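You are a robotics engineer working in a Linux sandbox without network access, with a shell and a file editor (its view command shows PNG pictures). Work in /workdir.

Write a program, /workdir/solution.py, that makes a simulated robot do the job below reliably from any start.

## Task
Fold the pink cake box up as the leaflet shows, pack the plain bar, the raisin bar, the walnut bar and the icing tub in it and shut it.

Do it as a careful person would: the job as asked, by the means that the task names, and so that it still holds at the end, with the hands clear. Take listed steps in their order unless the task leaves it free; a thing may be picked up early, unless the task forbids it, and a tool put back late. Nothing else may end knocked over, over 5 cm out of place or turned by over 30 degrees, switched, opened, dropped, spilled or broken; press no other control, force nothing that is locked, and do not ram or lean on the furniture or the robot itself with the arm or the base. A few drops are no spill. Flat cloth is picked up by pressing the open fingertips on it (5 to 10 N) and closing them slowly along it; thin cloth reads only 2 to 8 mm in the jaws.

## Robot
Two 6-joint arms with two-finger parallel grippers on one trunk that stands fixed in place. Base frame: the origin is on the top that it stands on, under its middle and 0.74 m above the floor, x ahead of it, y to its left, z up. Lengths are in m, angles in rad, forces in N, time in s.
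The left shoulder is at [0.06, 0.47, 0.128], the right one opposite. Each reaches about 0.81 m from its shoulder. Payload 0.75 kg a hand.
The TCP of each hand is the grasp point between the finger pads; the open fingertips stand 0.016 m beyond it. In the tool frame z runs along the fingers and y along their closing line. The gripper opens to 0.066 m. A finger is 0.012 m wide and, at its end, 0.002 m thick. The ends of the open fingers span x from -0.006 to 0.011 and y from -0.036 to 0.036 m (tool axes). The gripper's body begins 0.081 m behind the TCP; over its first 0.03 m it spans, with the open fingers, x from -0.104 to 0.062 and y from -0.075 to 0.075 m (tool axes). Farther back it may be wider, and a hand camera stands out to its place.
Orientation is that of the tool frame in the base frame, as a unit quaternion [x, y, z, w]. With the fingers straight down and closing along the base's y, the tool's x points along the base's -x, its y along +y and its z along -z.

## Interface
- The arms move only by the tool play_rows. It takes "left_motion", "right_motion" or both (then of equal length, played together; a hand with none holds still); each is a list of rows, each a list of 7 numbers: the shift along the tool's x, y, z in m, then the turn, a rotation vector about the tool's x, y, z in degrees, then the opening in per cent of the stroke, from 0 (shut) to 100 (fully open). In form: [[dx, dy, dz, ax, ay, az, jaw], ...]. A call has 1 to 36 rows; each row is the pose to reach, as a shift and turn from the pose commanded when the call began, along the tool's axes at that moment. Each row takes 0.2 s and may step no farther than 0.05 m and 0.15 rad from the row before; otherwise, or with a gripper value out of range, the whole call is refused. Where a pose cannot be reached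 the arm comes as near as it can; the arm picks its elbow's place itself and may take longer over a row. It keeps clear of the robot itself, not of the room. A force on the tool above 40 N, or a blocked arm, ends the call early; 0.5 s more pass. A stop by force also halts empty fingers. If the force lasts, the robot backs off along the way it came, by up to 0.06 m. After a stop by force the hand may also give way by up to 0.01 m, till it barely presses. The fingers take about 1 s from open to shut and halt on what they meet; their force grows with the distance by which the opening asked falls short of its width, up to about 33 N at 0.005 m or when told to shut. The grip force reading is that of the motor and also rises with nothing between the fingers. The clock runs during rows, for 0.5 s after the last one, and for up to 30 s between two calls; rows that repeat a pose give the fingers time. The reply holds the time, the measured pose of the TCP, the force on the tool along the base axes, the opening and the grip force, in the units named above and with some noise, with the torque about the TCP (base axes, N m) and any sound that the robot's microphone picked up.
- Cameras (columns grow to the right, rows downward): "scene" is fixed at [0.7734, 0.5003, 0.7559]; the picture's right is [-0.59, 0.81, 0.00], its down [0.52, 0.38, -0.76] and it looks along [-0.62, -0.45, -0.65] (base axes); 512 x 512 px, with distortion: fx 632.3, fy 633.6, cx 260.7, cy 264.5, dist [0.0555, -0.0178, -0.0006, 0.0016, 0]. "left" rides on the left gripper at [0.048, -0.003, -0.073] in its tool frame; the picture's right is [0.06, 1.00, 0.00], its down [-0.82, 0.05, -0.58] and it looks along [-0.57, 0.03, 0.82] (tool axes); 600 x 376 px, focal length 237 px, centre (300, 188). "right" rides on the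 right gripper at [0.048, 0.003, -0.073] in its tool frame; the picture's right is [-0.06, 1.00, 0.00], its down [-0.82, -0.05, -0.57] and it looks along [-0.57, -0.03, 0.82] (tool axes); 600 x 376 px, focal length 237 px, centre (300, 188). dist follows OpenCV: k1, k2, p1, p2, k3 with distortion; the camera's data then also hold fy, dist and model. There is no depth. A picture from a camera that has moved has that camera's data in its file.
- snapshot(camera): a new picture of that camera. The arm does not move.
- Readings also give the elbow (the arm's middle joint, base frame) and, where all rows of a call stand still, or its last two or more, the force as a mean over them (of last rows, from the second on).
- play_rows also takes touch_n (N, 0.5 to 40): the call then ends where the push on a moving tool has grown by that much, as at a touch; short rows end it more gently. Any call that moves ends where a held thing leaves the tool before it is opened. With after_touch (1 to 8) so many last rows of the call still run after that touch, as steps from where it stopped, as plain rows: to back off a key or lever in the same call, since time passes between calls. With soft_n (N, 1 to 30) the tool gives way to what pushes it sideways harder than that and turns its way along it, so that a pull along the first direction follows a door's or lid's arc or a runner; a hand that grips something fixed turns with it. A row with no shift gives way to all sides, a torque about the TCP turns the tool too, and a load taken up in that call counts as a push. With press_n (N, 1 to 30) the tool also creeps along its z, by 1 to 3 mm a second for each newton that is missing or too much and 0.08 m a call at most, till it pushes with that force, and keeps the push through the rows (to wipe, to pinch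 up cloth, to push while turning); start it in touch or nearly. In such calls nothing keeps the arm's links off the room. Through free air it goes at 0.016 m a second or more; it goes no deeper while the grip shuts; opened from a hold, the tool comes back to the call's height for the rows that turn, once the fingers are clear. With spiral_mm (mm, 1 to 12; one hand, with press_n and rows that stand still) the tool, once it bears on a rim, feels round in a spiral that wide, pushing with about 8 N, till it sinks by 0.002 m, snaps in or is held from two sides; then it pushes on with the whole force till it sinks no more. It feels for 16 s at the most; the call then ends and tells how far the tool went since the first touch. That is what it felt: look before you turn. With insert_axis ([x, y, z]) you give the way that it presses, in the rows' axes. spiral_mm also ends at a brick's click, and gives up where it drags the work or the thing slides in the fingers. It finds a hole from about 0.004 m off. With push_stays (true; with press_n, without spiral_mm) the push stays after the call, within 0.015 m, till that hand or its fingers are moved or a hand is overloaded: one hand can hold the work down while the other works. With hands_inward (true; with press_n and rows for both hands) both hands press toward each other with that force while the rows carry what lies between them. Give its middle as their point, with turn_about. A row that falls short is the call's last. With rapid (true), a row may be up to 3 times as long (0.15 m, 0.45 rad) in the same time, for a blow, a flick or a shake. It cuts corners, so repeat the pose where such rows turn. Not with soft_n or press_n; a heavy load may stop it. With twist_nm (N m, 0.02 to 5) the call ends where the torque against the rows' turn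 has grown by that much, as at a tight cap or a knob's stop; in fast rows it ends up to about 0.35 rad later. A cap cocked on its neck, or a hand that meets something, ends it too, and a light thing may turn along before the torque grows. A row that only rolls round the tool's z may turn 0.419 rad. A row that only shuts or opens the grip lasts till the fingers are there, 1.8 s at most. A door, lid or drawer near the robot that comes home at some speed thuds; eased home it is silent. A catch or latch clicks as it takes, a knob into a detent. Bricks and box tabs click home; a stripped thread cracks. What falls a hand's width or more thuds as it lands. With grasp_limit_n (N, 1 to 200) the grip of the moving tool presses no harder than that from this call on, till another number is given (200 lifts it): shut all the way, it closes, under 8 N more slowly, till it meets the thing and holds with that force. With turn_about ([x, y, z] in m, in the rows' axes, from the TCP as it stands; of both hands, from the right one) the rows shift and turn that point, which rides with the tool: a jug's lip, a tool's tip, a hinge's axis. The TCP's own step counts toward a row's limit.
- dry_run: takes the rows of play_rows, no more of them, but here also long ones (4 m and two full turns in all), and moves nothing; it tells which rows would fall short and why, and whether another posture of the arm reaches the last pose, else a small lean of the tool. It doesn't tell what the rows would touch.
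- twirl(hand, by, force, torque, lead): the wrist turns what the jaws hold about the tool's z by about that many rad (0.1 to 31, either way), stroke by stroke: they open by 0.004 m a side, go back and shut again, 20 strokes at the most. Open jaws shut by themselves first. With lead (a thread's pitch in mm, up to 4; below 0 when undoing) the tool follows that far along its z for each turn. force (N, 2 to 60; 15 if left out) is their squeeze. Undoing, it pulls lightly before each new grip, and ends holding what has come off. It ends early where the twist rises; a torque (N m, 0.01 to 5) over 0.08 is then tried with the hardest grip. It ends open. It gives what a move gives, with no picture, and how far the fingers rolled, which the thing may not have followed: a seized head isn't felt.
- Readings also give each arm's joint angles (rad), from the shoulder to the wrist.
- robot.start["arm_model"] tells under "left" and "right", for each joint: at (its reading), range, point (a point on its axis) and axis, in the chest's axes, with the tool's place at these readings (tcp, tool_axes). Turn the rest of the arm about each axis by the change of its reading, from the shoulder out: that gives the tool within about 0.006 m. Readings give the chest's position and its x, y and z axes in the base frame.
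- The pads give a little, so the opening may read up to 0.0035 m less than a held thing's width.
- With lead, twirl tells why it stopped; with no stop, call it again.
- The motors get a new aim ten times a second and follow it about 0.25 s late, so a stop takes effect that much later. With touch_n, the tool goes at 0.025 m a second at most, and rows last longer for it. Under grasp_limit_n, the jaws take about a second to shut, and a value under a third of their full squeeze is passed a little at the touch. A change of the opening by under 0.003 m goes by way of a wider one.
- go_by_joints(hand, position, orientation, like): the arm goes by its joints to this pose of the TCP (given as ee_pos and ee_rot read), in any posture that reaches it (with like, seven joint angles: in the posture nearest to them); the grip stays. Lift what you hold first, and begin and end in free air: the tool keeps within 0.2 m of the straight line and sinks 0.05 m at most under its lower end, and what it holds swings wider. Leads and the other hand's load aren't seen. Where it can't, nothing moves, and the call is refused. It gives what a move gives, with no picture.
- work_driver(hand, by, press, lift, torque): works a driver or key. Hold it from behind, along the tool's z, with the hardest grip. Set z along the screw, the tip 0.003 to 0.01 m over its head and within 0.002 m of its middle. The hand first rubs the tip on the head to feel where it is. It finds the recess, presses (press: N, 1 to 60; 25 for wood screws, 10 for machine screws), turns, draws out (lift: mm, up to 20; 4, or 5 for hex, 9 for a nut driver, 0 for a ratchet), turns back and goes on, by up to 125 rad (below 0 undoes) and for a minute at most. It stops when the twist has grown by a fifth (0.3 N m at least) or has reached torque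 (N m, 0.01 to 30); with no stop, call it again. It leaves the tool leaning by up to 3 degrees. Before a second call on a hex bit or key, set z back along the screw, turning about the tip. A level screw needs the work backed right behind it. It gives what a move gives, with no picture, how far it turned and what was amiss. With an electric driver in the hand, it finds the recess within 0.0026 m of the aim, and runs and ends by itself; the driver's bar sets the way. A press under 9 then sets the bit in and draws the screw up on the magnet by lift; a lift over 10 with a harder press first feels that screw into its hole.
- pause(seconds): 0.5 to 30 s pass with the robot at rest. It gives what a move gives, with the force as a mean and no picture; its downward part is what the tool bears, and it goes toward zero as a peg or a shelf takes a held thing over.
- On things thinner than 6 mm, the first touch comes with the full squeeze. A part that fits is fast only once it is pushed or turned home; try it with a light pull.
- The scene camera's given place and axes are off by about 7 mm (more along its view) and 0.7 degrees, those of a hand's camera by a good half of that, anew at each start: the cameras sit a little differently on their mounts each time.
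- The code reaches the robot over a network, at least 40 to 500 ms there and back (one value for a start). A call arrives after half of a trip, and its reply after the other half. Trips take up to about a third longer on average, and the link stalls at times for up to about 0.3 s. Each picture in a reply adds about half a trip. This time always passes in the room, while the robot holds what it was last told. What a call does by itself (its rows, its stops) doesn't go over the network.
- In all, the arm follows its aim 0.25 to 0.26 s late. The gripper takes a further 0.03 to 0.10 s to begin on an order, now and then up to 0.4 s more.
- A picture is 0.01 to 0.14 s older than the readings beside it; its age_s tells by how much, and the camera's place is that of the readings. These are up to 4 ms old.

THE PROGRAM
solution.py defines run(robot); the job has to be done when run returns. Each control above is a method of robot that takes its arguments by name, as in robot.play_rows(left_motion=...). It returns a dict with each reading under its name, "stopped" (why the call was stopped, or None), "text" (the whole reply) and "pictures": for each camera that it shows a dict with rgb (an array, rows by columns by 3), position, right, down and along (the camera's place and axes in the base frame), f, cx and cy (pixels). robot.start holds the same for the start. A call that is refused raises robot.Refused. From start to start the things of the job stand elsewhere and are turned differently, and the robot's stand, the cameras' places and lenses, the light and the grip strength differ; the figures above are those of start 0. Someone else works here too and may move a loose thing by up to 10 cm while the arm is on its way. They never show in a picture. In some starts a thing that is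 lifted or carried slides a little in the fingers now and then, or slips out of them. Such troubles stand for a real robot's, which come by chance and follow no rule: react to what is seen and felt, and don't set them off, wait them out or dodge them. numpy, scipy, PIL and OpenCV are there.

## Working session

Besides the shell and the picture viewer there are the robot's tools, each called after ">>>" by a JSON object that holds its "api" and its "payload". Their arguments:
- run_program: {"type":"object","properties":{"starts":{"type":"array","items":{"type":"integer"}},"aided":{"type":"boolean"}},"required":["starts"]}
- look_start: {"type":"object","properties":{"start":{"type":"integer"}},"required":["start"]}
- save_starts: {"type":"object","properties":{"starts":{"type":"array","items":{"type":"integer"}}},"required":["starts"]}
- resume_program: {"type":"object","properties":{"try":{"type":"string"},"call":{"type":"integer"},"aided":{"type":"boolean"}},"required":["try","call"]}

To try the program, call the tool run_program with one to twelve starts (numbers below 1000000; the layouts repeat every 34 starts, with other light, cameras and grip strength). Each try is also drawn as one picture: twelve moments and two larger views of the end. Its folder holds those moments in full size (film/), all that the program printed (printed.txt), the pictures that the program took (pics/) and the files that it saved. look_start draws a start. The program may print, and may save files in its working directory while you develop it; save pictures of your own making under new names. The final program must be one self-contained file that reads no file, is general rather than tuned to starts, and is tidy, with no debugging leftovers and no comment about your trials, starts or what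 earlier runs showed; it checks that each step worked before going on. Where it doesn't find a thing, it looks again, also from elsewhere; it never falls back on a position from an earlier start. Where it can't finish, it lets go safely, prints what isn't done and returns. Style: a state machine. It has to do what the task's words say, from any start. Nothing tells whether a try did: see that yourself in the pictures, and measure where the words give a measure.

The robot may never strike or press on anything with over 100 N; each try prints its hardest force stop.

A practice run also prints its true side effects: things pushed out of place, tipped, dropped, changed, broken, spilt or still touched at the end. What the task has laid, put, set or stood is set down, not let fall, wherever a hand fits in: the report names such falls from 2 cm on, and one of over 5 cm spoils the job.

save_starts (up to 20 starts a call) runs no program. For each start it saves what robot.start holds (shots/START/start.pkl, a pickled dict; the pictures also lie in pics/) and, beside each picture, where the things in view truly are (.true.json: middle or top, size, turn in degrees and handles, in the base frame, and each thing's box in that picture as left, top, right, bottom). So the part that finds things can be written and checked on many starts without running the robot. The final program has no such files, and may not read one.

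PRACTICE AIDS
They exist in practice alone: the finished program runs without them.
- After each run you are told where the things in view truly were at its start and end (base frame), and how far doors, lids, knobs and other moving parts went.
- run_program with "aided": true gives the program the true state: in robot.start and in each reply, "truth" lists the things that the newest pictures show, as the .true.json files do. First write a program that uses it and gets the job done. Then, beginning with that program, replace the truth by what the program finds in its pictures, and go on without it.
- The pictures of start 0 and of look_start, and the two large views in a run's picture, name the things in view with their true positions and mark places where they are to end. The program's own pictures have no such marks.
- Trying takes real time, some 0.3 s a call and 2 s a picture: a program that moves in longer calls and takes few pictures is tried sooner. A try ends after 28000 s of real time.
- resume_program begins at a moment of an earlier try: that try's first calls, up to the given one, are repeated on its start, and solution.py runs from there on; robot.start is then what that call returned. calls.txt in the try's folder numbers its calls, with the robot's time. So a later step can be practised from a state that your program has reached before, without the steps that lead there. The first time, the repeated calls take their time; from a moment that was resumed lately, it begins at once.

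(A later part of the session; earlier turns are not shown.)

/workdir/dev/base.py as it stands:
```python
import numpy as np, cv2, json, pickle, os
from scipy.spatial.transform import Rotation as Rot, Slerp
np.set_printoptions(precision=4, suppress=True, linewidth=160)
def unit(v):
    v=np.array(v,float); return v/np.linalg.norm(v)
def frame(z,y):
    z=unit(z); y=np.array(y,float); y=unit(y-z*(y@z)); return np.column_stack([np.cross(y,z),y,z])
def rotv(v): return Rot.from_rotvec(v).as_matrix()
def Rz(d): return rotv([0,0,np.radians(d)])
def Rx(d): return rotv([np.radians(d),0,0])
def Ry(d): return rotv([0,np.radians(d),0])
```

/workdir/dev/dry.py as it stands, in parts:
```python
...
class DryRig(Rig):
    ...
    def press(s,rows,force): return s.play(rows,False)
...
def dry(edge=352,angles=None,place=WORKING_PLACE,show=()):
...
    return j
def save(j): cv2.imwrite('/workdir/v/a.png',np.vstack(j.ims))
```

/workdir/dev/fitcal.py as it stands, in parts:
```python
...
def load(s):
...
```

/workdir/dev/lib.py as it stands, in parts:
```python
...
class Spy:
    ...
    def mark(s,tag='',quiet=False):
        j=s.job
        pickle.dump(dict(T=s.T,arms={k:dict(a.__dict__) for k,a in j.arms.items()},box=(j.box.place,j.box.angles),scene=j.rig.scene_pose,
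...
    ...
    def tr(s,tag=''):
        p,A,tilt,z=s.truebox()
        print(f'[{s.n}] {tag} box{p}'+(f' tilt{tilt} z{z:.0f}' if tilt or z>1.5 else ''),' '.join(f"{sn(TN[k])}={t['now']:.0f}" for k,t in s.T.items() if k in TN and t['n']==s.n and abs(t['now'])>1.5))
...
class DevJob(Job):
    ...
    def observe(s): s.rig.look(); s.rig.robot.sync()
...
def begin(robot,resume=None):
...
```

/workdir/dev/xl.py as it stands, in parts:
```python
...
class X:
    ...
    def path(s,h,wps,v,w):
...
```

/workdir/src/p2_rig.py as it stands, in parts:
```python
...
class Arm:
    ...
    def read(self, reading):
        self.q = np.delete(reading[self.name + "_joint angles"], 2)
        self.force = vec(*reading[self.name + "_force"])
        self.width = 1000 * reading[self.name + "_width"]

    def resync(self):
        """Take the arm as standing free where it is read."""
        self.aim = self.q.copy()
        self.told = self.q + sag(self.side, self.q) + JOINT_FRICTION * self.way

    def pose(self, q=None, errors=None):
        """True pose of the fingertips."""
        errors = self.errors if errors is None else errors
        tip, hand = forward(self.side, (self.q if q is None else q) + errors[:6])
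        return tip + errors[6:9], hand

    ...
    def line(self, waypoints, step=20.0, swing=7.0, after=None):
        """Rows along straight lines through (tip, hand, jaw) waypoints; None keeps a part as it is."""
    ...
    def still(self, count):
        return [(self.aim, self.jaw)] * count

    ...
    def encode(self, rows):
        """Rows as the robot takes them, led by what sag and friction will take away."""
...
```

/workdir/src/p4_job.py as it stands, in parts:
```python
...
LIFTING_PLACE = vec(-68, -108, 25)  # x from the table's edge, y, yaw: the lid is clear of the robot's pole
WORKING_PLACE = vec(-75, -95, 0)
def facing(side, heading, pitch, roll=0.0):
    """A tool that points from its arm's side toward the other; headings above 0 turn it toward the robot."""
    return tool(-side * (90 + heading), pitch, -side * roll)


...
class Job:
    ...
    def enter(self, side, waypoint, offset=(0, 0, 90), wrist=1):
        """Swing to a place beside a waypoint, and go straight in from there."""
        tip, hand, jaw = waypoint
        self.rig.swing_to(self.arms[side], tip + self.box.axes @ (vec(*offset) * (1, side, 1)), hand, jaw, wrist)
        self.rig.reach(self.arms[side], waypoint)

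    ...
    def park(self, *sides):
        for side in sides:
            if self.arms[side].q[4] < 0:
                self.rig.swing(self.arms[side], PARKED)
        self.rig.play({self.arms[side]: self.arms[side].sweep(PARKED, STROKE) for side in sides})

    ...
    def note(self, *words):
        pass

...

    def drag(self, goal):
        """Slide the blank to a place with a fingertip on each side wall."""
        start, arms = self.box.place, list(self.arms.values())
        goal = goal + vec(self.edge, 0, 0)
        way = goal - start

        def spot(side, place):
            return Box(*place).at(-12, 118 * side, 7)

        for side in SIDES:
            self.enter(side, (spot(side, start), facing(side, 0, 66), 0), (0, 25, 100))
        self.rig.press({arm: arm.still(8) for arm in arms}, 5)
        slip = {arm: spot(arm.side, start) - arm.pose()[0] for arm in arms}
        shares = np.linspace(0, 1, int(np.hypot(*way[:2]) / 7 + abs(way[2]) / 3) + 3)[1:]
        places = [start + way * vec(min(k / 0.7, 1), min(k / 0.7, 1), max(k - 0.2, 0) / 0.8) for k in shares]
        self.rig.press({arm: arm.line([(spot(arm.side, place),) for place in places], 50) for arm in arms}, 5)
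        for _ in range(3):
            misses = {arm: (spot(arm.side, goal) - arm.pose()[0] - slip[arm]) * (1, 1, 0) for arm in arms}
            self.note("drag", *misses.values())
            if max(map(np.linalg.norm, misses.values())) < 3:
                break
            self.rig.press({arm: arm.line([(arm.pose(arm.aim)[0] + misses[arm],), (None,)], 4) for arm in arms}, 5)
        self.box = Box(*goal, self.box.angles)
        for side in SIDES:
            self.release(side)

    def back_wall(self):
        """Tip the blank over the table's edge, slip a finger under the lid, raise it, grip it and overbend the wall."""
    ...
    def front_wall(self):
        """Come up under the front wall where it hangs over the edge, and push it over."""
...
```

```bash
cd /workdir; cat dev/lib.py dev/dry.py; cat t_dry.py dev/t_dry.py 2>/dev/null; cat solution.py; cat dev/show.py
```

```text
"""development: loads src/p*.py into one namespace"""
import glob,pickle,json,sys,os,time
for _f in sorted(glob.glob('/workdir/src/p[0-9]*.py')): exec(compile(open(_f).read(),_f,'exec'))
np.set_printoptions(precision=1,suppress=True,linewidth=170)
def overlay(view,box,name=None,col=(255,255,0)):
    im=cv2.resize(np.ascontiguousarray(view.rgb[...,::-1]),None,fx=2,fy=2,interpolation=cv2.INTER_CUBIC)
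    for P in box.outlines().values():
        for a,b in zip(P,np.roll(P,-1,0)):
            Q=a+(b-a)*np.linspace(0,1,12)[:,None]; Q=Q[(Q-view.place)@view.axes[:,2]>15]
            if len(Q)>1: cv2.polylines(im,[np.round((view.project(Q)*2+.5)*8).astype(np.int32)],False,col,1,cv2.LINE_AA,3)
    if name: cv2.imwrite(name,im)
    return im
TN={'front wall':'front','back wall':'back','lid':'lid','tuck flap':'tuck'}
for _n,_s in(('left',-1),('right',1)):
    for _a,_b in(('front ear','front ear'),('back ear','back ear'),('lid wing','wing'),('outer wall','outer'),('wall top','top'),('inner wall','inner')): TN[f'{_n} {_a}']=(_b,_s)
def sn(k): return k if isinstance(k,str) else {'front ear':'fe','back ear':'be','outer':'out','inner':'in'}.get(k[0],k[0])+'+-'[k[1]<0]
class Spy:
    """counts calls, keeps truth, saves the job's state for resuming"""
    def __init__(s,robot,resume=None):
        s.r=robot; s.start=robot.start; s.Refused=robot.Refused; s.n=0; s.T={}; s.states={}; s.log=[]; s.resume=resume; s.job=None; s.keep(robot.start)
    def keep(s,r):
        for t in r.get('truth') or []: s.T[t['name'].replace('pink cake box ','')]=dict(t,n=s.n)
    def __getattr__(s,name):
        def call(**kw):
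            s.n+=1; r=getattr(s.r,name)(**kw); s.keep(r)
            if r.get('stopped'): print(f'  STOP[{s.n}]',r['stopped'][:110])
            for k in r:
                if 'sound' in k or 'heard' in k: print(f'  SOUND[{s.n}]',k,r[k])
            if name=='snapshot':
                c=kw['camera']; cv2.imwrite(f'{s.n:03d}_{c}.png',r['pictures'][c]['rgb'][...,::-1])
            s.log.append((s.n,name,{k:v for k,v in r.items() if k not in('pictures','truth','text')},{c:{k:v for k,v in p.items() if k!='rgb'} for c,p in r.get('pictures',{}).items()},s.truebox() if s.T else None,{a.side:a.errors.copy() for a in s.job.arms.values()} if s.job else None))
            return r
        return call
    def attach(s,job):
        s.job=job
        if s.resume:
            st=pickle.load(open(f'/workdir/runs/{s.resume[0]}/state{s.resume[1]}.pkl','rb')); s.n=s.resume[1]
            s.T={**st['T'],**{k:dict(v,n=s.n) for k,v in s.T.items()}}
            for side,d in st['arms'].items(): job.arms[side].__dict__.update(d)
            for k,v in st['job'].items(): setattr(job,k,v)
            job.box=Box(*st['box'][0],st['box'][1]); job.rig.scene_pose=st['scene']
        return job
    def mark(s,tag='',quiet=False):
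        j=s.job
        pickle.dump(dict(T=s.T,arms={k:dict(a.__dict__) for k,a in j.arms.items()},box=(j.box.place,j.box.angles),scene=j.rig.scene_pose,
            job={k:v for k,v in j.__dict__.items() if k not in('rig','arms','box','sightings','pics','marks') and not callable(v)}),open(f'state{s.n}.pkl','wb'))
        pickle.dump(s.log,open('log.pkl','wb')); quiet or print(f'MARK {s.n} {tag}')
    def truebox(s):
        b=s.T['pink cake box']; return vec(b['centre'][0]*1000,b['centre'][1]*1000,wrap(b['yaw']-90,180)),{TN[k]:t['now'] for k,t in s.T.items() if k in TN},b['tilt'],b['centre'][2]*1000
    def tr(s,tag=''):
        p,A,tilt,z=s.truebox()
        print(f'[{s.n}] {tag} box{p}'+(f' tilt{tilt} z{z:.0f}' if tilt or z>1.5 else ''),' '.join(f"{sn(TN[k])}={t['now']:.0f}" for k,t in s.T.items() if k in TN and t['n']==s.n and abs(t['now'])>1.5))
    def st(s,arm,tag=''):
        b=s.job.box; p=b.axes.T@(arm.pose()[0]-b.at(0,0,0)); print(f'[{s.n}] {tag} {arm.name[0]} tip{p} F{b.axes.T@arm.force} w{arm.width:.0f}')
    def sync(s):
        p,A,_,_=s.truebox(); s.job.box=Box(*p,A); return s.job.box
class DevJob(Job):
    def note(s,tag,*more):
        d=s.rig.robot; more=[m for m in more if not isinstance(m,dict)]
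        if more: print(tag,*more); return
        if s.pics: s.rig.look()
        d.tr(tag)
        for a in s.arms.values():
            if a.pose()[0][2]<170: d.st(a,'   ')
        if s.marks: d.mark('',True)
    pics=marks=False
    def observe(s): s.rig.look(); s.rig.robot.sync()
def gauge(d,j):
    off=j.box.place-d.truebox()[0]; print('gauge',off)
    for a in j.arms.values(): a.errors[6:8]-=off[:2]
    j.edge-=off[0]; d.sync()
def begin(robot,resume=None):
    d=Spy(robot,resume); j=d.attach(DevJob(d)); return d,j,j.rig,j.arms[LEFT],j.arms[RIGHT]
"""kinematic dry runs with clearances"""
from lib import *
from scipy.spatial import cKDTree,ConvexHull
import model
def cloud(arm,q,jaw):
    ax,pl,tip,H=chain(arm.side,q); G={n:P@H.T+tip for n,P in model.gsurf(jaw).items()}
    u=unit(pl[3]-pl[2]); F=np.column_stack([u,ax[4],np.cross(u,ax[4])]); G['fore']=FORE@F.T+pl[2]
    return G
FORE=model.surf(model.boxp((0,315),(-28,28),(-22,22)),12)
def pancloud(box):
    return {sn(n):model.surf(np.vstack([P+s*.9*unit(np.cross(P[1]-P[0],P[2]-P[0])) for s in(1,-1)]),3) for n,P in box.outlines().items()}
class DryRig(Rig):
    def __init__(s,job,edge=365):
        st={}
        for n in('left','right'): st.update({n+'_joint angles':[.2,-.45,0,1.75,0,1.7,0],n+'_force':[0,0,0],n+'_width':.066})
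        s.arms={k:Arm(k,st) for k in SIDES}; s.job=job; s.edge=edge; s.scene_pose=None; s.reply={'stopped':None}; s.worst={}; s.calls=0; s.panels=True; s.quiet=False
    def note(s,k,v):
        if v<s.worst.get(k,(1e9,))[0]: s.worst[k]=(v,s.calls)
    def play(s,rows,free=True,**o):
        s.calls+=1; n=max(map(len,rows.values()))
        pc={k:cKDTree(v) for k,v in pancloud(s.job.box).items()} if s.panels else {}
        for k in range(n):
            for a,own in rows.items():
                q,jaw=own[min(k,len(own)-1)]; t0,H0=forward(a.side,a.q); t1,H1=forward(a.side,q)
                s.note('step',50-np.linalg.norm(t1-t0)); s.note('dq',60-np.degrees(abs(q-a.q).max()))
                a.q=a.aim=a.told=q; a.jaw=a.width=jaw
                m=np.minimum(q-JOINT_RANGE[:,0],JOINT_RANGE[:,1]-q); s.note(f'{a.name[0]}.q{m.argmin()}',np.degrees(m.min())); s.note(a.name[0]+'.sing',abs(np.degrees(q[4])))
            if k%2 and k<n-1: continue
            C={a:cloud(a,a.q,a.jaw) for a in s.arms.values()}; A,B=C.values(); t=cKDTree(np.vstack(list(B.values())))
            for nm,P in A.items(): s.note('hands.'+nm,t.query(P,distance_upper_bound=60)[0].min())
            for a in rows:
                for nm,P in C[a].items():
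                    tag=a.name[0]+'.'+nm
                    if nm[0]!='f' or nm=='fore' : s.note(tag+'/table',np.where(P[:,0]>s.edge,np.hypot(P[:,0]-s.edge,np.maximum(P[:,2],0)),P[:,2]).min())
                    s.note(tag+'/pole',(np.hypot(P[:,0],P[:,1])-np.where(P[:,2]<100,50,20)).min())
                    s.note(tag+'/base',(np.hypot(P[:,0]-60,P[:,1]-470*a.side)-np.where(P[:,2]<25,105,np.where(P[:,2]<170,62,0))).min() if nm!='fore' else 99)
                    s.note(tag+'/items',np.hypot(np.maximum(150-P[:,1],0),np.maximum(P[:,2]-np.where(P[:,1]>185,31,10),0)).min())
                    if nm[0]!='f' or nm=='fore' or free:
                        for pn,t in pc.items():
                            if nm[0]=='f' and nm!='fore' and s.job.box.outlines()[[k for k in PANELS if sn(k)==pn][0]][:,2].max()<3: continue
                            s.note(tag+'/'+pn,t.query(P,distance_upper_bound=20)[0].min())
    def settle(s,*a,**k): pass
    def press(s,rows,force): return s.play(rows,False)
    def swing(s,arm,goal,jaw=None): s.play({arm:arm.sweep(goal,jaw)})
    def pin(s,arm,force): pass
    def pause(s,t): pass
    def look(s,arm=None): return None
    def report(s,tag,lim=12):
        print(tag,' '.join(f'{k}={v[0]:.0f}@{v[1]}' for k,v in s.worst.items() if v[0]<(lim if not k.startswith(('hands','step')) else 25 if k[0]=='h' else 3))); s.worst={}
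    def draw(s,name,views=((0,25),(-90,10),(0,90)),sc=1.0):
        b=s.job.box; o=b.at(0,0,0); G=[{n:(P@chain(a.side,a.q)[3].T+chain(a.side,a.q)[2]-o)@b.axes for n,P in model.grip(a.jaw).items()} for a in s.arms.values()]
        A={n:(P-o)@b.axes for n,P in b.outlines().items()}
        im=np.hstack([model.draw(A,G,v,sc=sc,size=400,mid=(-20,0,70)) for v in views])
        if name: cv2.imwrite(f'/workdir/v/{name}.png',im)
        return im
class DrySpy:
    def __init__(s,j): s.j=j; s.n=0
    def tr(s,*a): pass
    def st(s,*a): pass
    def sync(s): pass
    def mark(s,tag=''): s.j.rig.report(tag)
class DryJob(Job):
    qs=False
    def note(s,tag,A=None,*more):
        if isinstance(A,dict): s.box=s.box.bent(A)
        s.rig.report(tag+' '+' '.join(a.name[0]+str(np.degrees(a.q[3:]).round().astype(int).tolist()) for a in s.arms.values() if s.qs and a.pose()[0][2]<200))
        if tag in s.show: s.ims.append(s.rig.draw(None))
def dry(edge=352,angles=None,place=WORKING_PLACE,show=()):
    j=DryJob.__new__(DryJob); j.rig=DryRig(j,edge); j.arms=j.rig.arms; j.box=Box(*(place+(edge,0,0)),angles); j.edge=edge; j.show=show; j.ims=[]
    return j
def save(j): cv2.imwrite('/workdir/v/a.png',np.vstack(j.ims))
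from dry import *
for edge in(305,354):
    j=dry(edge,place=LIFTING_PLACE,show=('over',)); j.qs=True
    j.back_wall(); j.drag(WORKING_PLACE); j.note('dragged'); j.park(*SIDES); j.front_wall(); j.note('end')
    if edge==305: save(j)
import sys; sys.path.insert(0,'/workdir/dev')
from lib import *
def run(robot):
    d,j,rig,L,R=begin(robot)
    j.find(); j.survey(); gauge(d,j); d.mark('surveyed')
    j.drag(); j.park(*SIDES); j.observe(); d.tr(); d.mark('dragged')
    j.pics=j.marks=True
    j.back_wall(); j.observe(); d.mark('back'); j.front_wall(); j.release(LEFT); j.park(*SIDES); j.observe(); d.tr(); d.mark('front')
#!/usr/bin/env python3
"""show.py out cols scale files..."""
import sys,cv2,numpy as np,os
out,cols,sc=sys.argv[1],int(sys.argv[2]),float(sys.argv[3])
ims=[]
for f in sys.argv[4:]:
    crop=None
    if ':' in f: f,c=f.split(':'); crop=list(map(int,c.split(',')))
    im=cv2.imread(f)
    if crop: im=im[crop[1]:crop[3],crop[0]:crop[2]]
    im=cv2.resize(im,None,fx=sc,fy=sc,interpolation=cv2.INTER_CUBIC if sc>1 else cv2.INTER_AREA)
    cv2.putText(im,os.path.basename(f)[:-4],(3,14),0,0.5,(0,255,255),1); ims.append(im)
rows=[]
for k in range(0,len(ims),cols):
    r=ims[k:k+cols];H=max(i.shape[0] for i in r)
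    rows.append(np.hstack([np.pad(i,((0,H-i.shape[0]),(0,0),(0,0))) for i in r]))
W=max(r.shape[1] for r in rows)
cv2.imwrite('/workdir/v/'+out+'.png',np.vstack([np.pad(r,((0,0),(0,W-r.shape[1]),(0,0))) for r in rows]))
```

View /workdir/start0/pics/000_scene.png

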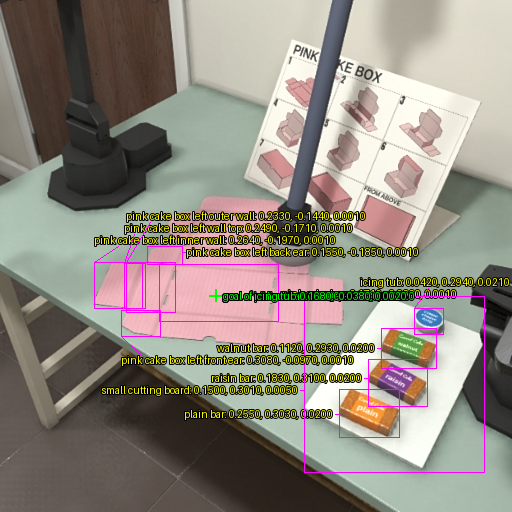

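```bash
cd /workdir; cat dev/model.py; ls runs | tail -8; ls runs/023_start12 | head -40; cat runs/023_start12/printed.txt | tail -50
```

```text
"""offline geometry: blank, grippers, clearances, drawing (mm in the box frame unless said)"""
from base import *
from kin import *
from scipy.spatial import ConvexHull,cKDTree
def mir(P): return [(x,-y) for x,y in P][::-1]
ear=[(63,93.5),(115.5,93.5),(113.5,125),(100.5,150),(66,150),(63,147)]
bear=[(-x-.5,y) if x>70 else (-x,y) for x,y in ear][::-1]
wing=[(-119.5,88),(-124.5,101),(-137.5,115),(-155,127.5),(-171,136),(-215,136),(-231.5,88)]
PAN={ # name: parent, pivot, axis, outline
 'floor':(None,None,None,[(-61,-96),(61,-96),(61,96),(-61,96)]),
 'fwall':('floor',(61,0),(0,-1),[(61,-93.5),(117,-93.5),(117,93.5),(61,93.5)]),
 'bwall':('floor',(-61,0),(0,1),[(-118,-93.5),(-61,-93.5),(-61,93.5),(-118,93.5)]),
 'lid':('bwall',(-118,0),(0,1),[(-238,-88),(-118,-88),(-118,88),(-238,88)]),
 'tuck':('lid',(-238,0),(0,1),[(-289,-70),(-285,-79.5),(-276,-83.5),(-238,-83.5),(-238,83.5),(-276,83.5),(-285,79.5),(-289,70)])}
for n,s in(('R',1),('L',-1)):
    f=(lambda P:P) if s>0 else mir
    PAN[n+'fear']=('fwall',(0,s*93.5),(s,0),f(ear)); PAN[n+'bear']=('bwall',(0,s*93.5),(s,0),f(bear))
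    PAN[n+'wing']=('lid',(0,s*88),(s,0),f(wing))
    PAN[n+'out']=('floor',(0,s*96),(s,0),f([(-61,96),(61,96),(61,153),(-61,153)]))
    PAN[n+'top']=(n+'out',(0,s*153),(s,0),f([(-59,153),(59,153),(59,157.7),(-59,157.7)]))
    PAN[n+'in']=(n+'top',(0,s*157.7),(s,0),f([(-57.5,157.7),(57.5,157.7),(55.5,213),(-55.5,213)]))
def poses(A):
    T={}
    for n,(par,pv,ax,P) in PAN.items():
        if par is None: T[n]=(np.eye(3),np.array([0,0,1.])); continue
        R0,t0=T[par]; Q=rotv(np.array([*ax,0.])*np.radians(A.get(n,0))); pv=np.array([*pv,0.])
        T[n]=(R0@Q,t0+R0@(pv-Q@pv))
    return T
def panels(A):
    T=poses(A); return {n:np.array([(*p,0.) for p in PAN[n][3]])@T[n][0].T+T[n][1] for n in PAN}
def boxp(x,y,z): return np.array([(a,b,c) for a in x for b in y for c in z],float)
def grip(w):
    """convex parts in the tool frame, origin at the fingertips"""
    P={}
    for n,s in(('f+',1),('f-',-1)):
        pts=[]
        for z,x0,x1,y0,y1 in((0,-4,7,0,1.5),(-20,-9.5,12.5,0.5,10),(-45,-16,19,2,19),(-72,-24,30,3,25),(-97,-18,22,3,24)):
            pts+=[(x,s*(w/2+y),z) for x in(x0,x1) for y in(y0,y1)]
        P[n]=np.array(pts,float)
    P['rail']=boxp((-24,26),(-75,75),(-128,-95))
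    P['cam']=boxp((26,62),(-12,12),(-113,-84))
    P['d405']=boxp((-115,-60),(-23,23),(-160,-106))
    P['mount']=boxp((-60,-20),(-15,15),(-150,-110))
    P['motor']=boxp((-32,32),(-30,30),(-235,-128))
    return P
def surf(P,step=4):
    h=ConvexHull(P); out=[P]
    for t in h.simplices:
        a,b,c=P[t]; n=int(max(np.linalg.norm(b-a),np.linalg.norm(c-a),np.linalg.norm(c-b))/step)+1
        u,v=np.meshgrid(np.arange(n+1)/n,np.arange(n+1)/n); m=u+v<=1
        out.append(a+u[m][:,None]*(b-a)+v[m][:,None]*(c-a))
    Q=np.vstack(out); return Q[np.unique(np.round(Q/(step*.7)),axis=0,return_index=True)[1]] if 0 else np.vstack([P,Q[np.unique(np.round(Q/(step*.7)),axis=0,return_index=True)[1]]])
_S={}
def gsurf(w):
    w=round(w)
    if w not in _S: _S[w]={n:surf(P,3 if n[0]=='f' else 7) for n,P in grip(w).items()}
    return _S[w]
def armparts(h,tip,R,w,c,B,dense=True):
    """tip (mm) and R in the box frame; c (m), B: box pose. -> parts in the box frame, joints"""
    G={n:P@R.T+tip for n,P in (gsurf(w) if dense else grip(w)).items()}
    Rw=B@R; q=ik(h,c+B@tip/1000-Rw[:,2]*.016,Rw)
    if q is not None:
        _,_,e,wr,Rf,_=fk(h,q,True); e=B.T@(e-c)*1000; Rf=B.T@Rf
        P=boxp((0,315),(-28,28),(-22,22)); G['fore']=(surf(P,10) if dense else P)@Rf.T+e
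    return G,q
def pansurf(A,names=None):
    out={}
    for n,P in panels(A).items():
        if names and n not in names: continue
        nn=unit(np.cross(P[1]-P[0],P[2]-P[0])); out[n]=surf(np.vstack([P+nn*.8,P-nn*.8]),3)
    return out
def gaps(G,H,lim=15):
    out={}
    for b,Q in H.items():
        t=cKDTree(Q)
        for a,P in G.items():
            d=t.query(P,distance_upper_bound=lim)[0].min()
            if d<lim: out[a+'/'+b]=round(d)
    return out
def polegap(G,c,B):
    P=np.vstack(list(G.values()))@B.T/1000+c; r=np.hypot(P[:,0],P[:,1])
    return round(1000*float(np.min(r-np.where(P[:,2]<0.1,0.05,0.018))))
def draw(A,hands,view,c=None,B=None,size=420,sc=1.0,mid=(0,0,60)):
    """view: (azimuth, elevation) of the eye in degrees"""
    az,el=np.radians(view); d=-np.array([np.cos(az)*np.cos(el),np.sin(az)*np.cos(el),np.sin(el)])
    r=unit(np.cross(d,[0,0,1.])) if abs(view[1])<89.9 else np.array([-np.sin(az),np.cos(az),0]); M=np.array([r,np.cross(d,r),d])
    im=np.full((size,size,3),235,np.uint8); Z=np.full((size,size),1e9)
    yy,xx=np.mgrid[:size,:size]
    def face(P,col):
        Q=(P-mid)@M.T*sc+[size/2,size/2,0]; n=np.cross(Q[1]-Q[0],Q[2]-Q[0]); ln=np.linalg.norm(n)
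        m=np.zeros((size,size),np.uint8); pts=np.round(Q[:,:2]*8).astype(np.int32)
        if ln<1e-9: return
        if abs(n[2])/ln<0.03: cv2.polylines(im,[pts],True,[int(v*.6) for v in col],2,8,3); return
        cv2.fillPoly(m,[pts],1,8,3)
        if len(P)>3: cv2.polylines(m,[pts],True,2,1,8,3)
        k=m>0; z=Q[0,2]-(n[0]*(xx[k]-Q[0,0])+n[1]*(yy[k]-Q[0,1]))/n[2]; z=np.clip(z,Q[:,2].min(),Q[:,2].max()); ok=z<Z[k]
        iy,ix=yy[k][ok],xx[k][ok]; Z[iy,ix]=z[ok]
        sh=0.55+0.45*abs(n@unit([.3,.5,.8]))/ln
        im[iy,ix]=(np.array(col)*sh)[None]*np.where(m[iy,ix]==2,.5,1)[:,None]
    for n,P in (A.items() if isinstance(next(iter(A.values()),0),np.ndarray) else panels(A).items()): face(P,(190,170,255))
    for G,col in zip(hands,((230,140,80),(80,190,80),(60,160,230))):
        for n,P in G.items():
            for t in ConvexHull(P).simplices: face(P[t],col)
    return im
def tool(yaw,pitch,roll=0):
    """fingers point along heading yaw, pitch degrees below level; roll 0: jaws close level, active camera below"""
    return Rz(yaw)@Ry(pitch)@TOOL@Rz(roll)
017_start27
018_start18
019_start18
020_start18
021_start18
022_start18
023_start1
023_start12
002_scene.png
004_right.png
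006_right.png
008_right.png
010_right.png
012_right.png
014_right.png
016_right.png
018_right.png
021_left.png
023_left.png
025_left.png
027_left.png
029_left.png
031_left.png
033_left.png
035_left.png
052_scene.png
056_scene.png
063_scene.png
071_scene.png
073_scene.png
075_scene.png
077_scene.png
079_scene.png
081_scene.png
085_scene.png
086_scene.png
099_scene.png
101_scene.png
103_scene.png
107_scene.png
calls.txt
film
film.png
log.pkl
pics
printed.txt
solution.py
state101.pkl
survey [1.2 0.5 1.2 1.1 0.8 0.9 1.3 1.1 1.2 0.9 1.7 2.1 1.5 1.5 0.9 1.4] [ 0.2  0.4  0.2 -0.1 -0.4  1.1  0.2 -0.7] 304.5
gauge [ 1.7 -1.2  0. ]
MARK 36 surveyed
[52]  box[ 223. -100.   -4.] 
MARK 52 dragged
[56] seesaw box[ 229. -100.   -3.] tilt9 z20 front=-24 back=-7
[56]     r tip[103.8 -23.3  -9.4] F[1.2 0.9 7.1] w0
[63] under box[ 230. -100.   -3.] tilt9 z21 front=-29 back=-7 lid=-4
[63]     r tip[102.8 -23.7 -11.8] F[1.3 1.2 5.4] w0
[63]     l tip[-127.2   69.7   28.9] F[-1.2  2.9  1.5] w60
[71] held box[230. -97.  -2.] back=8 be+=4 lid=-3 wing+=13
[71]     r tip[28.7 17.3  6.1] F[-4.2 -9.2 19.2] w0
[71]     l tip[-129.8   69.    27.2] F[-0.3  5.5  2.2] w60
[73] raised box[232. -98.   3.] tilt6 z7 front=6 back=44 be+=9 lid=-70 wing+=2
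[73]     r tip[30.5 18.2  8.9] F[-2.1 -7.6 19.3] w0
[73]     l tip[-66.7  76.7  56.9] F[ -2.9   7.4 -11.6] w61
[75] gripped box[ 234. -100.    5.] tilt8 z10 front=8 back=53 be+=17 lid=-87 wing+=4
[75]     r tip[31.9 18.3 11.5] F[-1.8 -7.  17.4] w0
[75]     l tip[-84.7  75.3  57. ] F[1.7 1.9 0.4] w3
[77] over box[ 262. -119.    2.] back=74 be+=15 lid=-48 wing+=4
[77]     r tip[48.1 13.4  6.4] F[ 5.4 -6.9 15.6] w0
[77]     l tip[-43.4  62.1  42.8] F[-11.7  15.7   9.8] w2
[79] paused box[ 262. -119.    3.] back=74 be+=15 lid=-48 wing+=4
[79]     r tip[48.3 13.6  6.5] F[ 5.3 -9.7 19.3] w0
[79]     l tip[-42.7  61.2  42.4] F[-12.7  14.7   8.1] w2
[81] opened box[ 253. -113.    3.] back=51 be+=4 lid=-32 wing+=12
[81]     r tip[35.7 19.6  5.7] F[ 0.9 -5.9 17.7] w0
[81]     l tip[-82.8  70.7  61.4] F[ 0.5 -2.4 -3. ] w40
[85] done box[ 250. -114.    3.] back=41
MARK 86 back
[99] over box[ 251. -122.    3.] fe-=-2 front=138 back=41 fe+=-2 be+=4
[99]     r tip[ 30.3 -25.1  29.5] F[ 4.4 -0.2  7.1] w0
[99]     l tip[-12.9  50.7   5.4] F[-2.1  4.9 15.4] w0
[101] paused box[ 251. -122.    3.] fe-=-2 front=138 back=41 fe+=-2 be+=4
[101]     r tip[ 30.5 -25.2  29.7] F[4.4 0.9 5.3] w0
[101]     l tip[-12.8  50.4   5.7] F[-2.8  4.4 16.8] w0
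[103] rest box[ 251. -122.    3.] front=81 back=41 be+=4 wing+=6
[103]     r tip[ 90.8 -25.1  41.5] F[-3.5 -1.1  0.8] w0
[103]     l tip[-12.8  50.4   5.7] F[-1.7  1.3 16.6] w0
[107]  box[ 250. -116.    3.] front=81 back=42
MARK 107 front
```

```bash
cd /workdir; python3 - <<'E'
s=open('src/p4_job.py').read()
old=s[s.index("        def spot(side, place):"):s.index("        self.rig.press({arm: arm.still(8)")]
new='''        def spot(side, place):
            return Box(*place).at(-12, 118 * side, 7)

        def attitude(side, place):
            return Box(*place).axes @ facing(side, heading, 62)

        for side in SIDES:
            self.enter(side, (spot(side, start), attitude(side, start), 0), (0, 25, 100))
'''
s=s.replace(old,new)
s=s.replace("def drag(self, goal):","def drag(self, goal, heading=0):")
s=s.replace("arm.line([(spot(arm.side, place),) for place in places], 50) for arm in arms}, 5)","arm.line([(spot(arm.side, place), attitude(arm.side, place)) for place in places], 50)\n                        for arm in arms}, 5)")
open('src/p4_job.py','w').write(s)
E
cat > dev/t_dry.py <<'E'
from dry import *
for edge in(305,354):
    j=dry(edge,place=LIFTING_PLACE,show=('over',)); j.qs=True
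    j.back_wall(); j.drag(WORKING_PLACE,25); j.note('dragged'); j.park(*SIDES); j.front_wall(); j.note('end')
    if edge==305: save(j)
E
cd dev; time python3 t_dry.py
```

```text
seesaw l[2, 32, -4] 
under r[-102, -62, -68] l[2, 32, -4] r.sing=1@4 r.d405/base=7@5
held r[-102, -62, -68] l[37, 32, -58] 
raised r[-96, -72, 7] l[37, 32, -58] r.rail/table=10@10
gripped r[-97, -72, 10] l[37, 32, -58] 
over r[-94, -71, 3] l[37, 32, -58] r.cam/in-=11@12
paused r[-94, -71, 3] l[37, 32, -58] 
opened r[-84, -75, -34] l[37, 32, -58] 
done  r.sing=2@16
drag r[43, 41, -109] l[36, 41, -80] r.rail/wing-=1@23
dragged r[31, 63, -93] l[28, 56, -69] 
over r[44, 66, -123] l[42, 33, -73] 
paused r[44, 66, -123] l[42, 33, -73] 
rest r[48, 80, -128] l[42, 33, -73] 
end r[45, 92, -121] l[42, 33, -73] 
seesaw l[6, 38, -10] 
under r[-108, -65, -64] l[6, 38, -10] r.sing=1@4
held r[-108, -65, -64] l[37, 38, -60] 
raised r[-100, -74, 11] l[37, 38, -60] r.rail/table=10@10
gripped r[-102, -74, 14] l[37, 38, -60] 
over r[-99, -73, 9] l[37, 38, -60] r.cam/table=12@12 r.cam/in-=10@12
paused r[-99, -73, 9] l[37, 38, -60] 
opened r[-90, -75, -28] l[37, 38, -60] 
done  r.sing=3@16
drag r[40, 46, -111] l[35, 46, -83] r.rail/wing-=0@23
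dragged r[31, 66, -98] l[28, 60, -74] 
over r[41, 71, -123] l[41, 38, -75] 
paused r[41, 71, -123] l[41, 38, -75] 
rest r[46, 86, -125] l[41, 38, -75] 
end r[45, 99, -118] l[41, 38, -75] 
real	1m5.103s
user	1m4.290s
sys	0m0.319s
```

```bash
cd /workdir; cat > solution.py <<'E'
import sys; sys.path.insert(0,'/workdir/dev')
from lib import *
def run(robot):
    d,j,rig,L,R=begin(robot,('023_start12',36))
    j.drag(LIFTING_PLACE); j.park(*SIDES); j.observe(); d.tr(); d.mark('dragged')
    j.pics=j.marks=True
    j.back_wall(); j.observe(); d.tr(); d.mark('back')
E
```

```text
(no output)
```

>>> {"api": "resume_program", "payload": {"try": "023_start12", "call": 36, "aided": true}}

```text
start 12: the program crashed; ended at 157 s after 46 calls; force stops 0; side effects: cake box is still touched; picture: runs/024_start12/film.png
truly, at the start (base frame, m): pink cake box middle [0.168, -0.125, 0.001], turned 85.0 degrees; plain bar middle [0.207, 0.283, 0.02], turned 98.0 degrees; pink cake box inside top [0.164, -0.125, 0.002], turned 85.0 degrees; raisin bar middle [0.134, 0.288, 0.02], turned 90.0 degrees; walnut bar middle [0.064, 0.27, 0.02], turned 99.0 degrees; icing tub middle [-0.006, 0.268, 0.021], turned 95.0 degrees; pink cake box left front ear middle [0.245, -0.253, 0.001], turned to -0.0 degrees (shut 90.0, open 0.0); pink cake box left inner wall middle [0.151, -0.31, 0.001], turned to 0.0 degrees (shut 90.0, open 0.0); pink cake box left wall top middle [0.154, -0.28, 0.001], turned to 0.0 degrees (shut 90.0, open 0.0); small cutting board middle [0.102, 0.278, 0.005], turned 95.0 degrees; pink cake box left outer wall middle [0.157, -0.249, 0.001], turned to 0.0 degrees (shut 90.0, open 0.0); pink cake box front wall middle [0.257,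 -0.133, 0.001], turned to 0.0 degrees (shut 90.0, open 0.0); pink cake box left back ear middle [0.07, -0.237, 0.001], turned to 0.0 degrees (shut 90.0, open 0.0)
truly, at the end (base frame, m): pink cake box middle [0.212, -0.114, 0.001], turned 106.0 degrees; plain bar middle [0.207, 0.283, 0.02], turned 98.0 degrees; pink cake box inside top [0.208, -0.115, 0.002], turned 106.0 degrees; raisin bar middle [0.134, 0.288, 0.02], turned 90.0 degrees; walnut bar middle [0.064, 0.27, 0.02], turned 99.0 degrees; icing tub middle [-0.006, 0.268, 0.021], turned 95.0 degrees; pink cake box front wall middle [0.298, -0.089, 0.001], turned to 0.2 degrees (shut 90.0, open 0.0); pink cake box back wall middle [0.126, -0.138, 0.001], turned to -0.0 degrees (shut 90.0, open 0.0); pink cake box left outer wall middle [0.246, -0.233, 0.001], turned to 0.3 degrees (shut 90.0, open 0.0); pink cake box left front ear middle [0.33, -0.205, 0.001], turned to 0.3 degrees (shut 90.0, open 0.0); pink cake box right outer wall middle [0.178, 0.006, 0.001], turned to 0.1 degrees (shut 90.0, open 0.0); pink cake box right front ear middle [0.263, 0.026, 0.001], turned to 0.0 degrees (shut 90.0, open 0.0); pink cake box left wall top middle [0.255, -0.263, 0.001], turned to 0.6 degrees (shut 90.0, open 0.0); pink cake box right wall top middle [0.169, 0.036, 0.001], turned to 0.2 degrees (shut 90.0, open 0.0); pink cake box left back ear middle [0.16, -0.254, 0.001], turned to 0.4 degrees (shut 90.0, open 0.0); pink cake box right back ear middle [0.094, -0.022, 0.001], turned to 0.0 degrees (shut 90.0, open 0.0)
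truly, parts that move: pink cake box left front ear turns from 90 (shut) to 0 (open) degrees: -0 at the start, -0 to 0.3 on the way, 0.3 at the end; pink cake box left inner wall turns from 90 (shut) to 0 (open) degrees: 0 at the start, 0 to 0.4 on the way, 0.4 at the end; pink cake box left wall top turns from 90 (shut) to 0 (open) degrees: 0 at the start, 0 to 0.7 on the way, 0.6 at the end; pink cake box left outer wall turns from 90 (shut) to 0 (open) degrees: 0 at the start, -0.1 to 3 on the way, 0.3 at the end; pink cake box front wall turns from 90 (shut) to 0 (open) degrees: 0 at the start, -14.3 to 0.2 on the way, 0.2 at the end; pink cake box left back ear turns from 90 (shut) to 0 (open) degrees: 0 at the start, 0 to 0.4 on the way, 0.4 at the end; pink cake box back wall turns from 90 (shut) to 0 (open) degrees: -0 at the start, -5.1 to -0 on the way, -0 at the end; pink cake box right outer wall turns from 90 (shut) to 0 (open) degrees: 0 at the start, -0.3 to 0.3 on the way, 0.1 at the end
drag [ 2.4 -0.7  0. ] [-6.7 -0.7  0. ]
drag [ 0.6 -1.4  0. ] [-2.3  0.1  0. ]
[50]  box[ 214. -113.   16.] 
MARK 50 dragged
[57] seesaw box[ 215. -112.   15.] tilt7 z16 out-=3 front=-13 back=-5
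[57]     l tip[105.1 -76.1  -3.8] F[0.2 3.6 6.2] w0
[65] under box[ 216. -112.   15.] tilt7 z16 out-=3 front=-14 back=-5 lid=-2
[65]     r tip[-133.5 -124.4  144.5] F[-0.  -0.4  1.6] w60
[65]     l tip[105.  -76.4  -4.8] F[0.9 0.3 6. ] w0
[72] held box[ 212. -113.   16.] 
[72]     r tip[-133.7 -124.6  143.2] F[-0.4  0.   1.7] w60
[72]     l tip[ 28.4 -11.1   6.8] F[ 1.8  3.5 20.4] w0
[74] raised box[ 212. -113.   16.] 
[74]     l tip[ 28.6 -11.1   6.3] F[-0.1  1.9 19.3] w0
[76] gripped box[ 212. -113.   16.] 
[76]     l tip[ 28.5 -11.2   6.5] F[ 1.3  1.7 19.1] w0
[78] over box[ 212. -113.   16.] 
[78]     r tip[ -20.9 -126.1  156. ] F[-1.1  0.   2.1] w0
[78]     l tip[ 28.7 -11.1   6.4] F[ 1.2  2.3 20.4] w0
[80] paused box[ 212. -114.   16.] 
[80]     r tip[ -20.4 -126.   155.8] F[ 0.3 -0.2  1.9] w0
[80]     l tip[ 27.6 -11.6   6.7] F[ 0.5  1.5 20.2] w0
[82] opened box[ 212. -114.   16.] 
[82]     l tip[ 27.6 -11.1   6. ] F[ 0.8  1.6 19.9] w0
Traceback (most recent call last):
  File "solution.py", line 7, in run
    j.back_wall(); j.observe(); d.tr(); d.mark('back')
    ~~~~~~~~~~~^^
  File "/workdir/src/p4_job.py", line 176, in back_wall
    self.leave(RIGHT, (-8, 35, 8), (-18, 80, 18), (0, 80, 130))
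    ~~~~~~~~~~^^^^^^^^^^^^^^^^^^^^^^^^^^^^^^^^^^^^^^^^^^^^^^^^^
  File "/workdir/src/p4_job.py", line 57, in leave
    self.rig.play({arm: rows + arm.line([(tip,) for tip in tips[1:]], 25, after=rows)})
    ~~~~~~~~~~~~~^^^^^^^^^^^^^^^^^^^^^^^^^^^^^^^^^^^^^^^^^^^^^^^^^^^^^^^^^^^^^^^^^^^^^^
  File "/workdir/src/p2_rig.py", line 140, in play
    motions = {arm.name + "_motion": arm.encode(own[first:first + ROWS_PER_CALL]) for arm, own in rows.items()}
                                     ~~~~~~~~~~^^^^^^^^^^^^^^^^^^^^^^^^^^^^^^^^^^
  File "/workdir/src/p2_rig.py", line 110, in encode
    raise Failed(f"a pose is beyond the joints of the {self.name} arm")
lib.Failed: a pose is beyond the joints of the right arm
```

```bash
cd /workdir; sed -n 45,70p runs/024_start12/calls.txt | cut -c1-260; python3 - <<'E'
import pickle,numpy as np
np.set_printoptions(precision=2,suppress=True,linewidth=170)
import sys; sys.path.insert(0,'dev')
L=pickle.load(open('runs/024_start12/log.pkl','rb'))
for n,name,r,*_ in L:
    if 56<n<70 and 'right_joint angles' in r: print(n,name,np.array(r['right_joint angles']),r['right_ee_pos'],r.get('stopped'))
E
```

```text
45 92.6 s play_rows
46 93.8 s play_rows
47 96.0 s play_rows
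48 98.1 s play_rows
49 102.5 s play_rows
50 102.6 s snapshot
51 107.7 s play_rows
52 109.1 s play_rows
53 110.1 s play_rows
54 111.0 s play_rows
55 112.0 s play_rows
56 114.4 s play_rows
57 114.4 s snapshot
58 118.9 s go_by_joints
59 119.7 s play_rows
60 120.7 s play_rows
61 121.4 s play_rows
62 122.2 s play_rows
63 123.0 s play_rows
64 123.8 s play_rows
65 123.8 s snapshot
66 125.5 s play_rows
67 127.1 s play_rows
68 128.8 s play_rows
69 129.8 s play_rows
70 130.8 s play_rows
58 go_by_joints [ 0.18 -0.76  0.    2.67 -2.09 -1.48 -0.37] [0.132, -0.281, 0.1879] None
59 play_rows [ 0.18 -0.77  0.    2.67 -2.09 -1.49 -0.36] [0.1281, -0.2823, 0.1878] None
60 play_rows [ 0.18 -0.68  0.    2.76 -2.08 -1.41 -0.5 ] [0.1272, -0.2824, 0.1532] None
61 play_rows [ 0.18 -0.68  0.    2.77 -2.08 -1.41 -0.5 ] [0.127, -0.2824, 0.1524] None
62 play_rows [ 0.18 -0.68  0.    2.77 -2.08 -1.41 -0.5 ] [0.127, -0.2825, 0.1523] None
63 play_rows [ 0.18 -0.68  0.    2.77 -2.08 -1.41 -0.5 ] [0.1269, -0.2825, 0.1522] None
64 play_rows [ 0.18 -0.68  0.    2.77 -2.08 -1.41 -0.5 ] [0.1269, -0.2825, 0.1522] None
66 play_rows [ 0.18 -0.68  0.    2.77 -2.08 -1.41 -0.5 ] [0.1268, -0.2825, 0.152] None
67 play_rows [ 0.18 -0.68  0.    2.77 -2.08 -1.41 -0.5 ] [0.1267, -0.2825, 0.1519] None
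68 play_rows [ 0.18 -0.68  0.    2.77 -2.08 -1.41 -0.5 ] [0.1267, -0.2825, 0.1518] None
69 play_rows [ 0.18 -0.68  0.    2.77 -2.08 -1.41 -0.5 ] [0.1266, -0.2825, 0.1517] None
```

```bash
cd /workdir; cat > solution.py <<'E'
import sys; sys.path.insert(0,'/workdir/dev')
from lib import *
def run(robot):
    d,j,rig,L,R=begin(robot,('024_start12',65))
    R.resync()
    tip,H=R.pose()
    rows=R.line([(tip+vec(0,0,-100),)])
    r=robot.dry_run(right_motion=R.encode(rows)); print(r.keys()); print(r['text'])
    R.resync()
    r=robot.play_rows(right_motion=R.encode(rows)); print(r.keys()); print(r['text'][:900])
E
```

```text
(no output)
```

>>> {"api": "resume_program", "payload": {"try": "024_start12", "call": 65}}

```text
start 12: the program ran to its end; ended at 125 s after 2 calls; force stops 0; side effects: cake box front is still touched; cake box right dust is still touched; picture: runs/025_start12/film.png
truly, at the start (base frame, m): pink cake box middle [0.168, -0.125, 0.001], turned 85.0 degrees; plain bar middle [0.207, 0.283, 0.02], turned 98.0 degrees; pink cake box inside top [0.164, -0.125, 0.002], turned 85.0 degrees; raisin bar middle [0.134, 0.288, 0.02], turned 90.0 degrees; walnut bar middle [0.064, 0.27, 0.02], turned 99.0 degrees; icing tub middle [-0.006, 0.268, 0.021], turned 95.0 degrees; pink cake box left front ear middle [0.245, -0.253, 0.001], turned to -0.0 degrees (shut 90.0, open 0.0); pink cake box left inner wall middle [0.151, -0.31, 0.001], turned to 0.0 degrees (shut 90.0, open 0.0); pink cake box left wall top middle [0.154, -0.28, 0.001], turned to 0.0 degrees (shut 90.0, open 0.0); small cutting board middle [0.102, 0.278, 0.005], turned 95.0 degrees; pink cake box left outer wall middle [0.157, -0.249, 0.001],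 turned to 0.0 degrees (shut 90.0, open 0.0); pink cake box front wall middle [0.257, -0.133, 0.001], turned to 0.0 degrees (shut 90.0, open 0.0); pink cake box left back ear middle [0.07, -0.237, 0.001], turned to 0.0 degrees (shut 90.0, open 0.0)
truly, at the end (base frame, m): pink cake box middle [0.213, -0.114, 0.017], turned 103.0 degrees; plain bar middle [0.207, 0.283, 0.02], turned 98.0 degrees; pink cake box inside top [0.209, -0.115, 0.018], turned 103.0 degrees; raisin bar middle [0.134, 0.288, 0.02], turned 90.0 degrees; walnut bar middle [0.064, 0.27, 0.02], turned 99.0 degrees; icing tub middle [-0.006, 0.268, 0.021], turned 95.0 degrees; pink cake box left front ear middle [0.323, -0.211, -0.006], turned to 0.1 degrees (shut 90.0, open 0.0); pink cake box front wall middle [0.298, -0.093, 0.003], turned to -14.6 degrees (shut 90.0, open 0.0); pink cake box left outer wall middle [0.241, -0.235, 0.008], turned to 1.7 degrees (shut 90.0, open 0.0); pink cake box left wall top middle [0.247, -0.265, 0.007], turned to 0.7 degrees (shut 90.0, open 0.0); pink cake box left back ear middle [0.154, -0.251, 0.013], turned to 0.2 degrees (shut 90.0, open 0.0); pink cake box left lid wing middle [0.062, -0.26, 0.012], turned to 0.5 degrees (shut 90.0, open 0.0); pink cake box left inner wall middle [0.254, -0.294, 0.006], turned to 0.3 degrees (shut 90.0, open 0.0); pink cake box right front ear middle [0.27, 0.023, 0.013], turned to 0.0 degrees (shut 90.0, open 0.0); pink cake box back wall middle [0.126, -0.134, 0.022], turned to -4.9 degrees (shut 90.0, open 0.0); pink cake box lid middle [0.04, -0.153, 0.02], turned to -1.6 degrees (shut 90.0, open 0.0)
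truly, parts that move: pink cake box left front ear turns from 90 (shut) to 0 (open) degrees: -0 at the start, -0 to 0.1 on the way, 0.1 at the end; pink cake box left inner wall turns from 90 (shut) to 0 (open) degrees: 0 at the start, 0 to 0.3 on the way, 0.3 at the end; pink cake box left wall top turns from 90 (shut) to 0 (open) degrees: 0 at the start, 0 to 0.7 on the way, 0.7 at the end; pink cake box left outer wall turns from 90 (shut) to 0 (open) degrees: 0 at the start, -0.1 to 1.7 on the way, 1.7 at the end; pink cake box front wall turns from 90 (shut) to 0 (open) degrees: 0 at the start, -14.6 to 0 on the way, -14.6 at the end; pink cake box left back ear turns from 90 (shut) to 0 (open) degrees: 0 at the start, 0 to 0.2 on the way, 0.2 at the end; pink cake box back wall turns from 90 (shut) to 0 (open) degrees: -0 at the start, -4.9 to -0 on the way, -4.9 at the end; pink cake box left lid wing turns from 90 (shut) to 0 (open) degrees: 0 at the start, 0 to 0.5 on the way, 0.5 at the end
dict_keys(['stopped', 'text', 'right hand would fall short', 'pictures'])
right hand would fall short: row 1, 2, 3, 4, 5 (row 1: the arm would meet the robot's body; short by 0.022 m and 0.0 rad; no clear posture reaches the last pose from here; it does with the tool turned by [-0.401, 0.07, 0.332] rad about the base axes)
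dict_keys(['stopped', 'text', 'clock', 'left_ee_pos', 'left_ee_rot', 'left_force', 'left_torque', 'left_width', 'left_grip_force', 'left_joint angles', 'left_elbow', 'right_ee_pos', 'right_ee_rot', 'right_force', 'right_torque', 'right_width', 'right_grip_force', 'right_joint angles', 'right_elbow', 'right hand out of reach, approached as far as the arm can', "right joints allow a turn about the tool's z of", 'chest position', 'chest axes', 'pictures'])
clock: 124.8
left_ee_pos: [0.3305, -0.1532, 0.0107]
left_ee_rot: [0.586, 0.746, -0.179, 0.26]
left_force: [0.6, 0.8, 5.1]
left_torque: [0.08, -0.01, -0.04]
left_width: 0.0
left_grip_force: 22.6
left_joint angles: [1.138, 0.922, 0.0, 0.96, 0.134, 0.628, -0.278]
left_elbow: [0.176, 0.2209, 0.2601]
right_ee_pos: [0.1264, -0.2827, 0.1523]
right_ee_rot: [0.854, 0.126, -0.076, -0.499]
right_force: [-1.0, -0.6, 0.9]
right_torque: [-0.03, 0.04, 0.06]
right_width: 0.0596
right_grip_force: 0.0
right_joint angles: [0.176, -0.677, 0.0, 2.766, -2.075, -1.417, -0.508]
right_elbow: [-0.0795, -0.4918, 0.397]
right hand out of reach, approached as far as the arm can: row 1 (row 1: the arm would meet the robot's body; short by 0.02 m and 0.0 rad)
right joints allow a turn about the tool's z of: [3.491, 0.0]
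chest position: [-0.0001, -0.0001, 0.128]
chest axes: [[1.0, 0.0, 0.0001], [0.0, 1.0, 0.0], [-0.000
```

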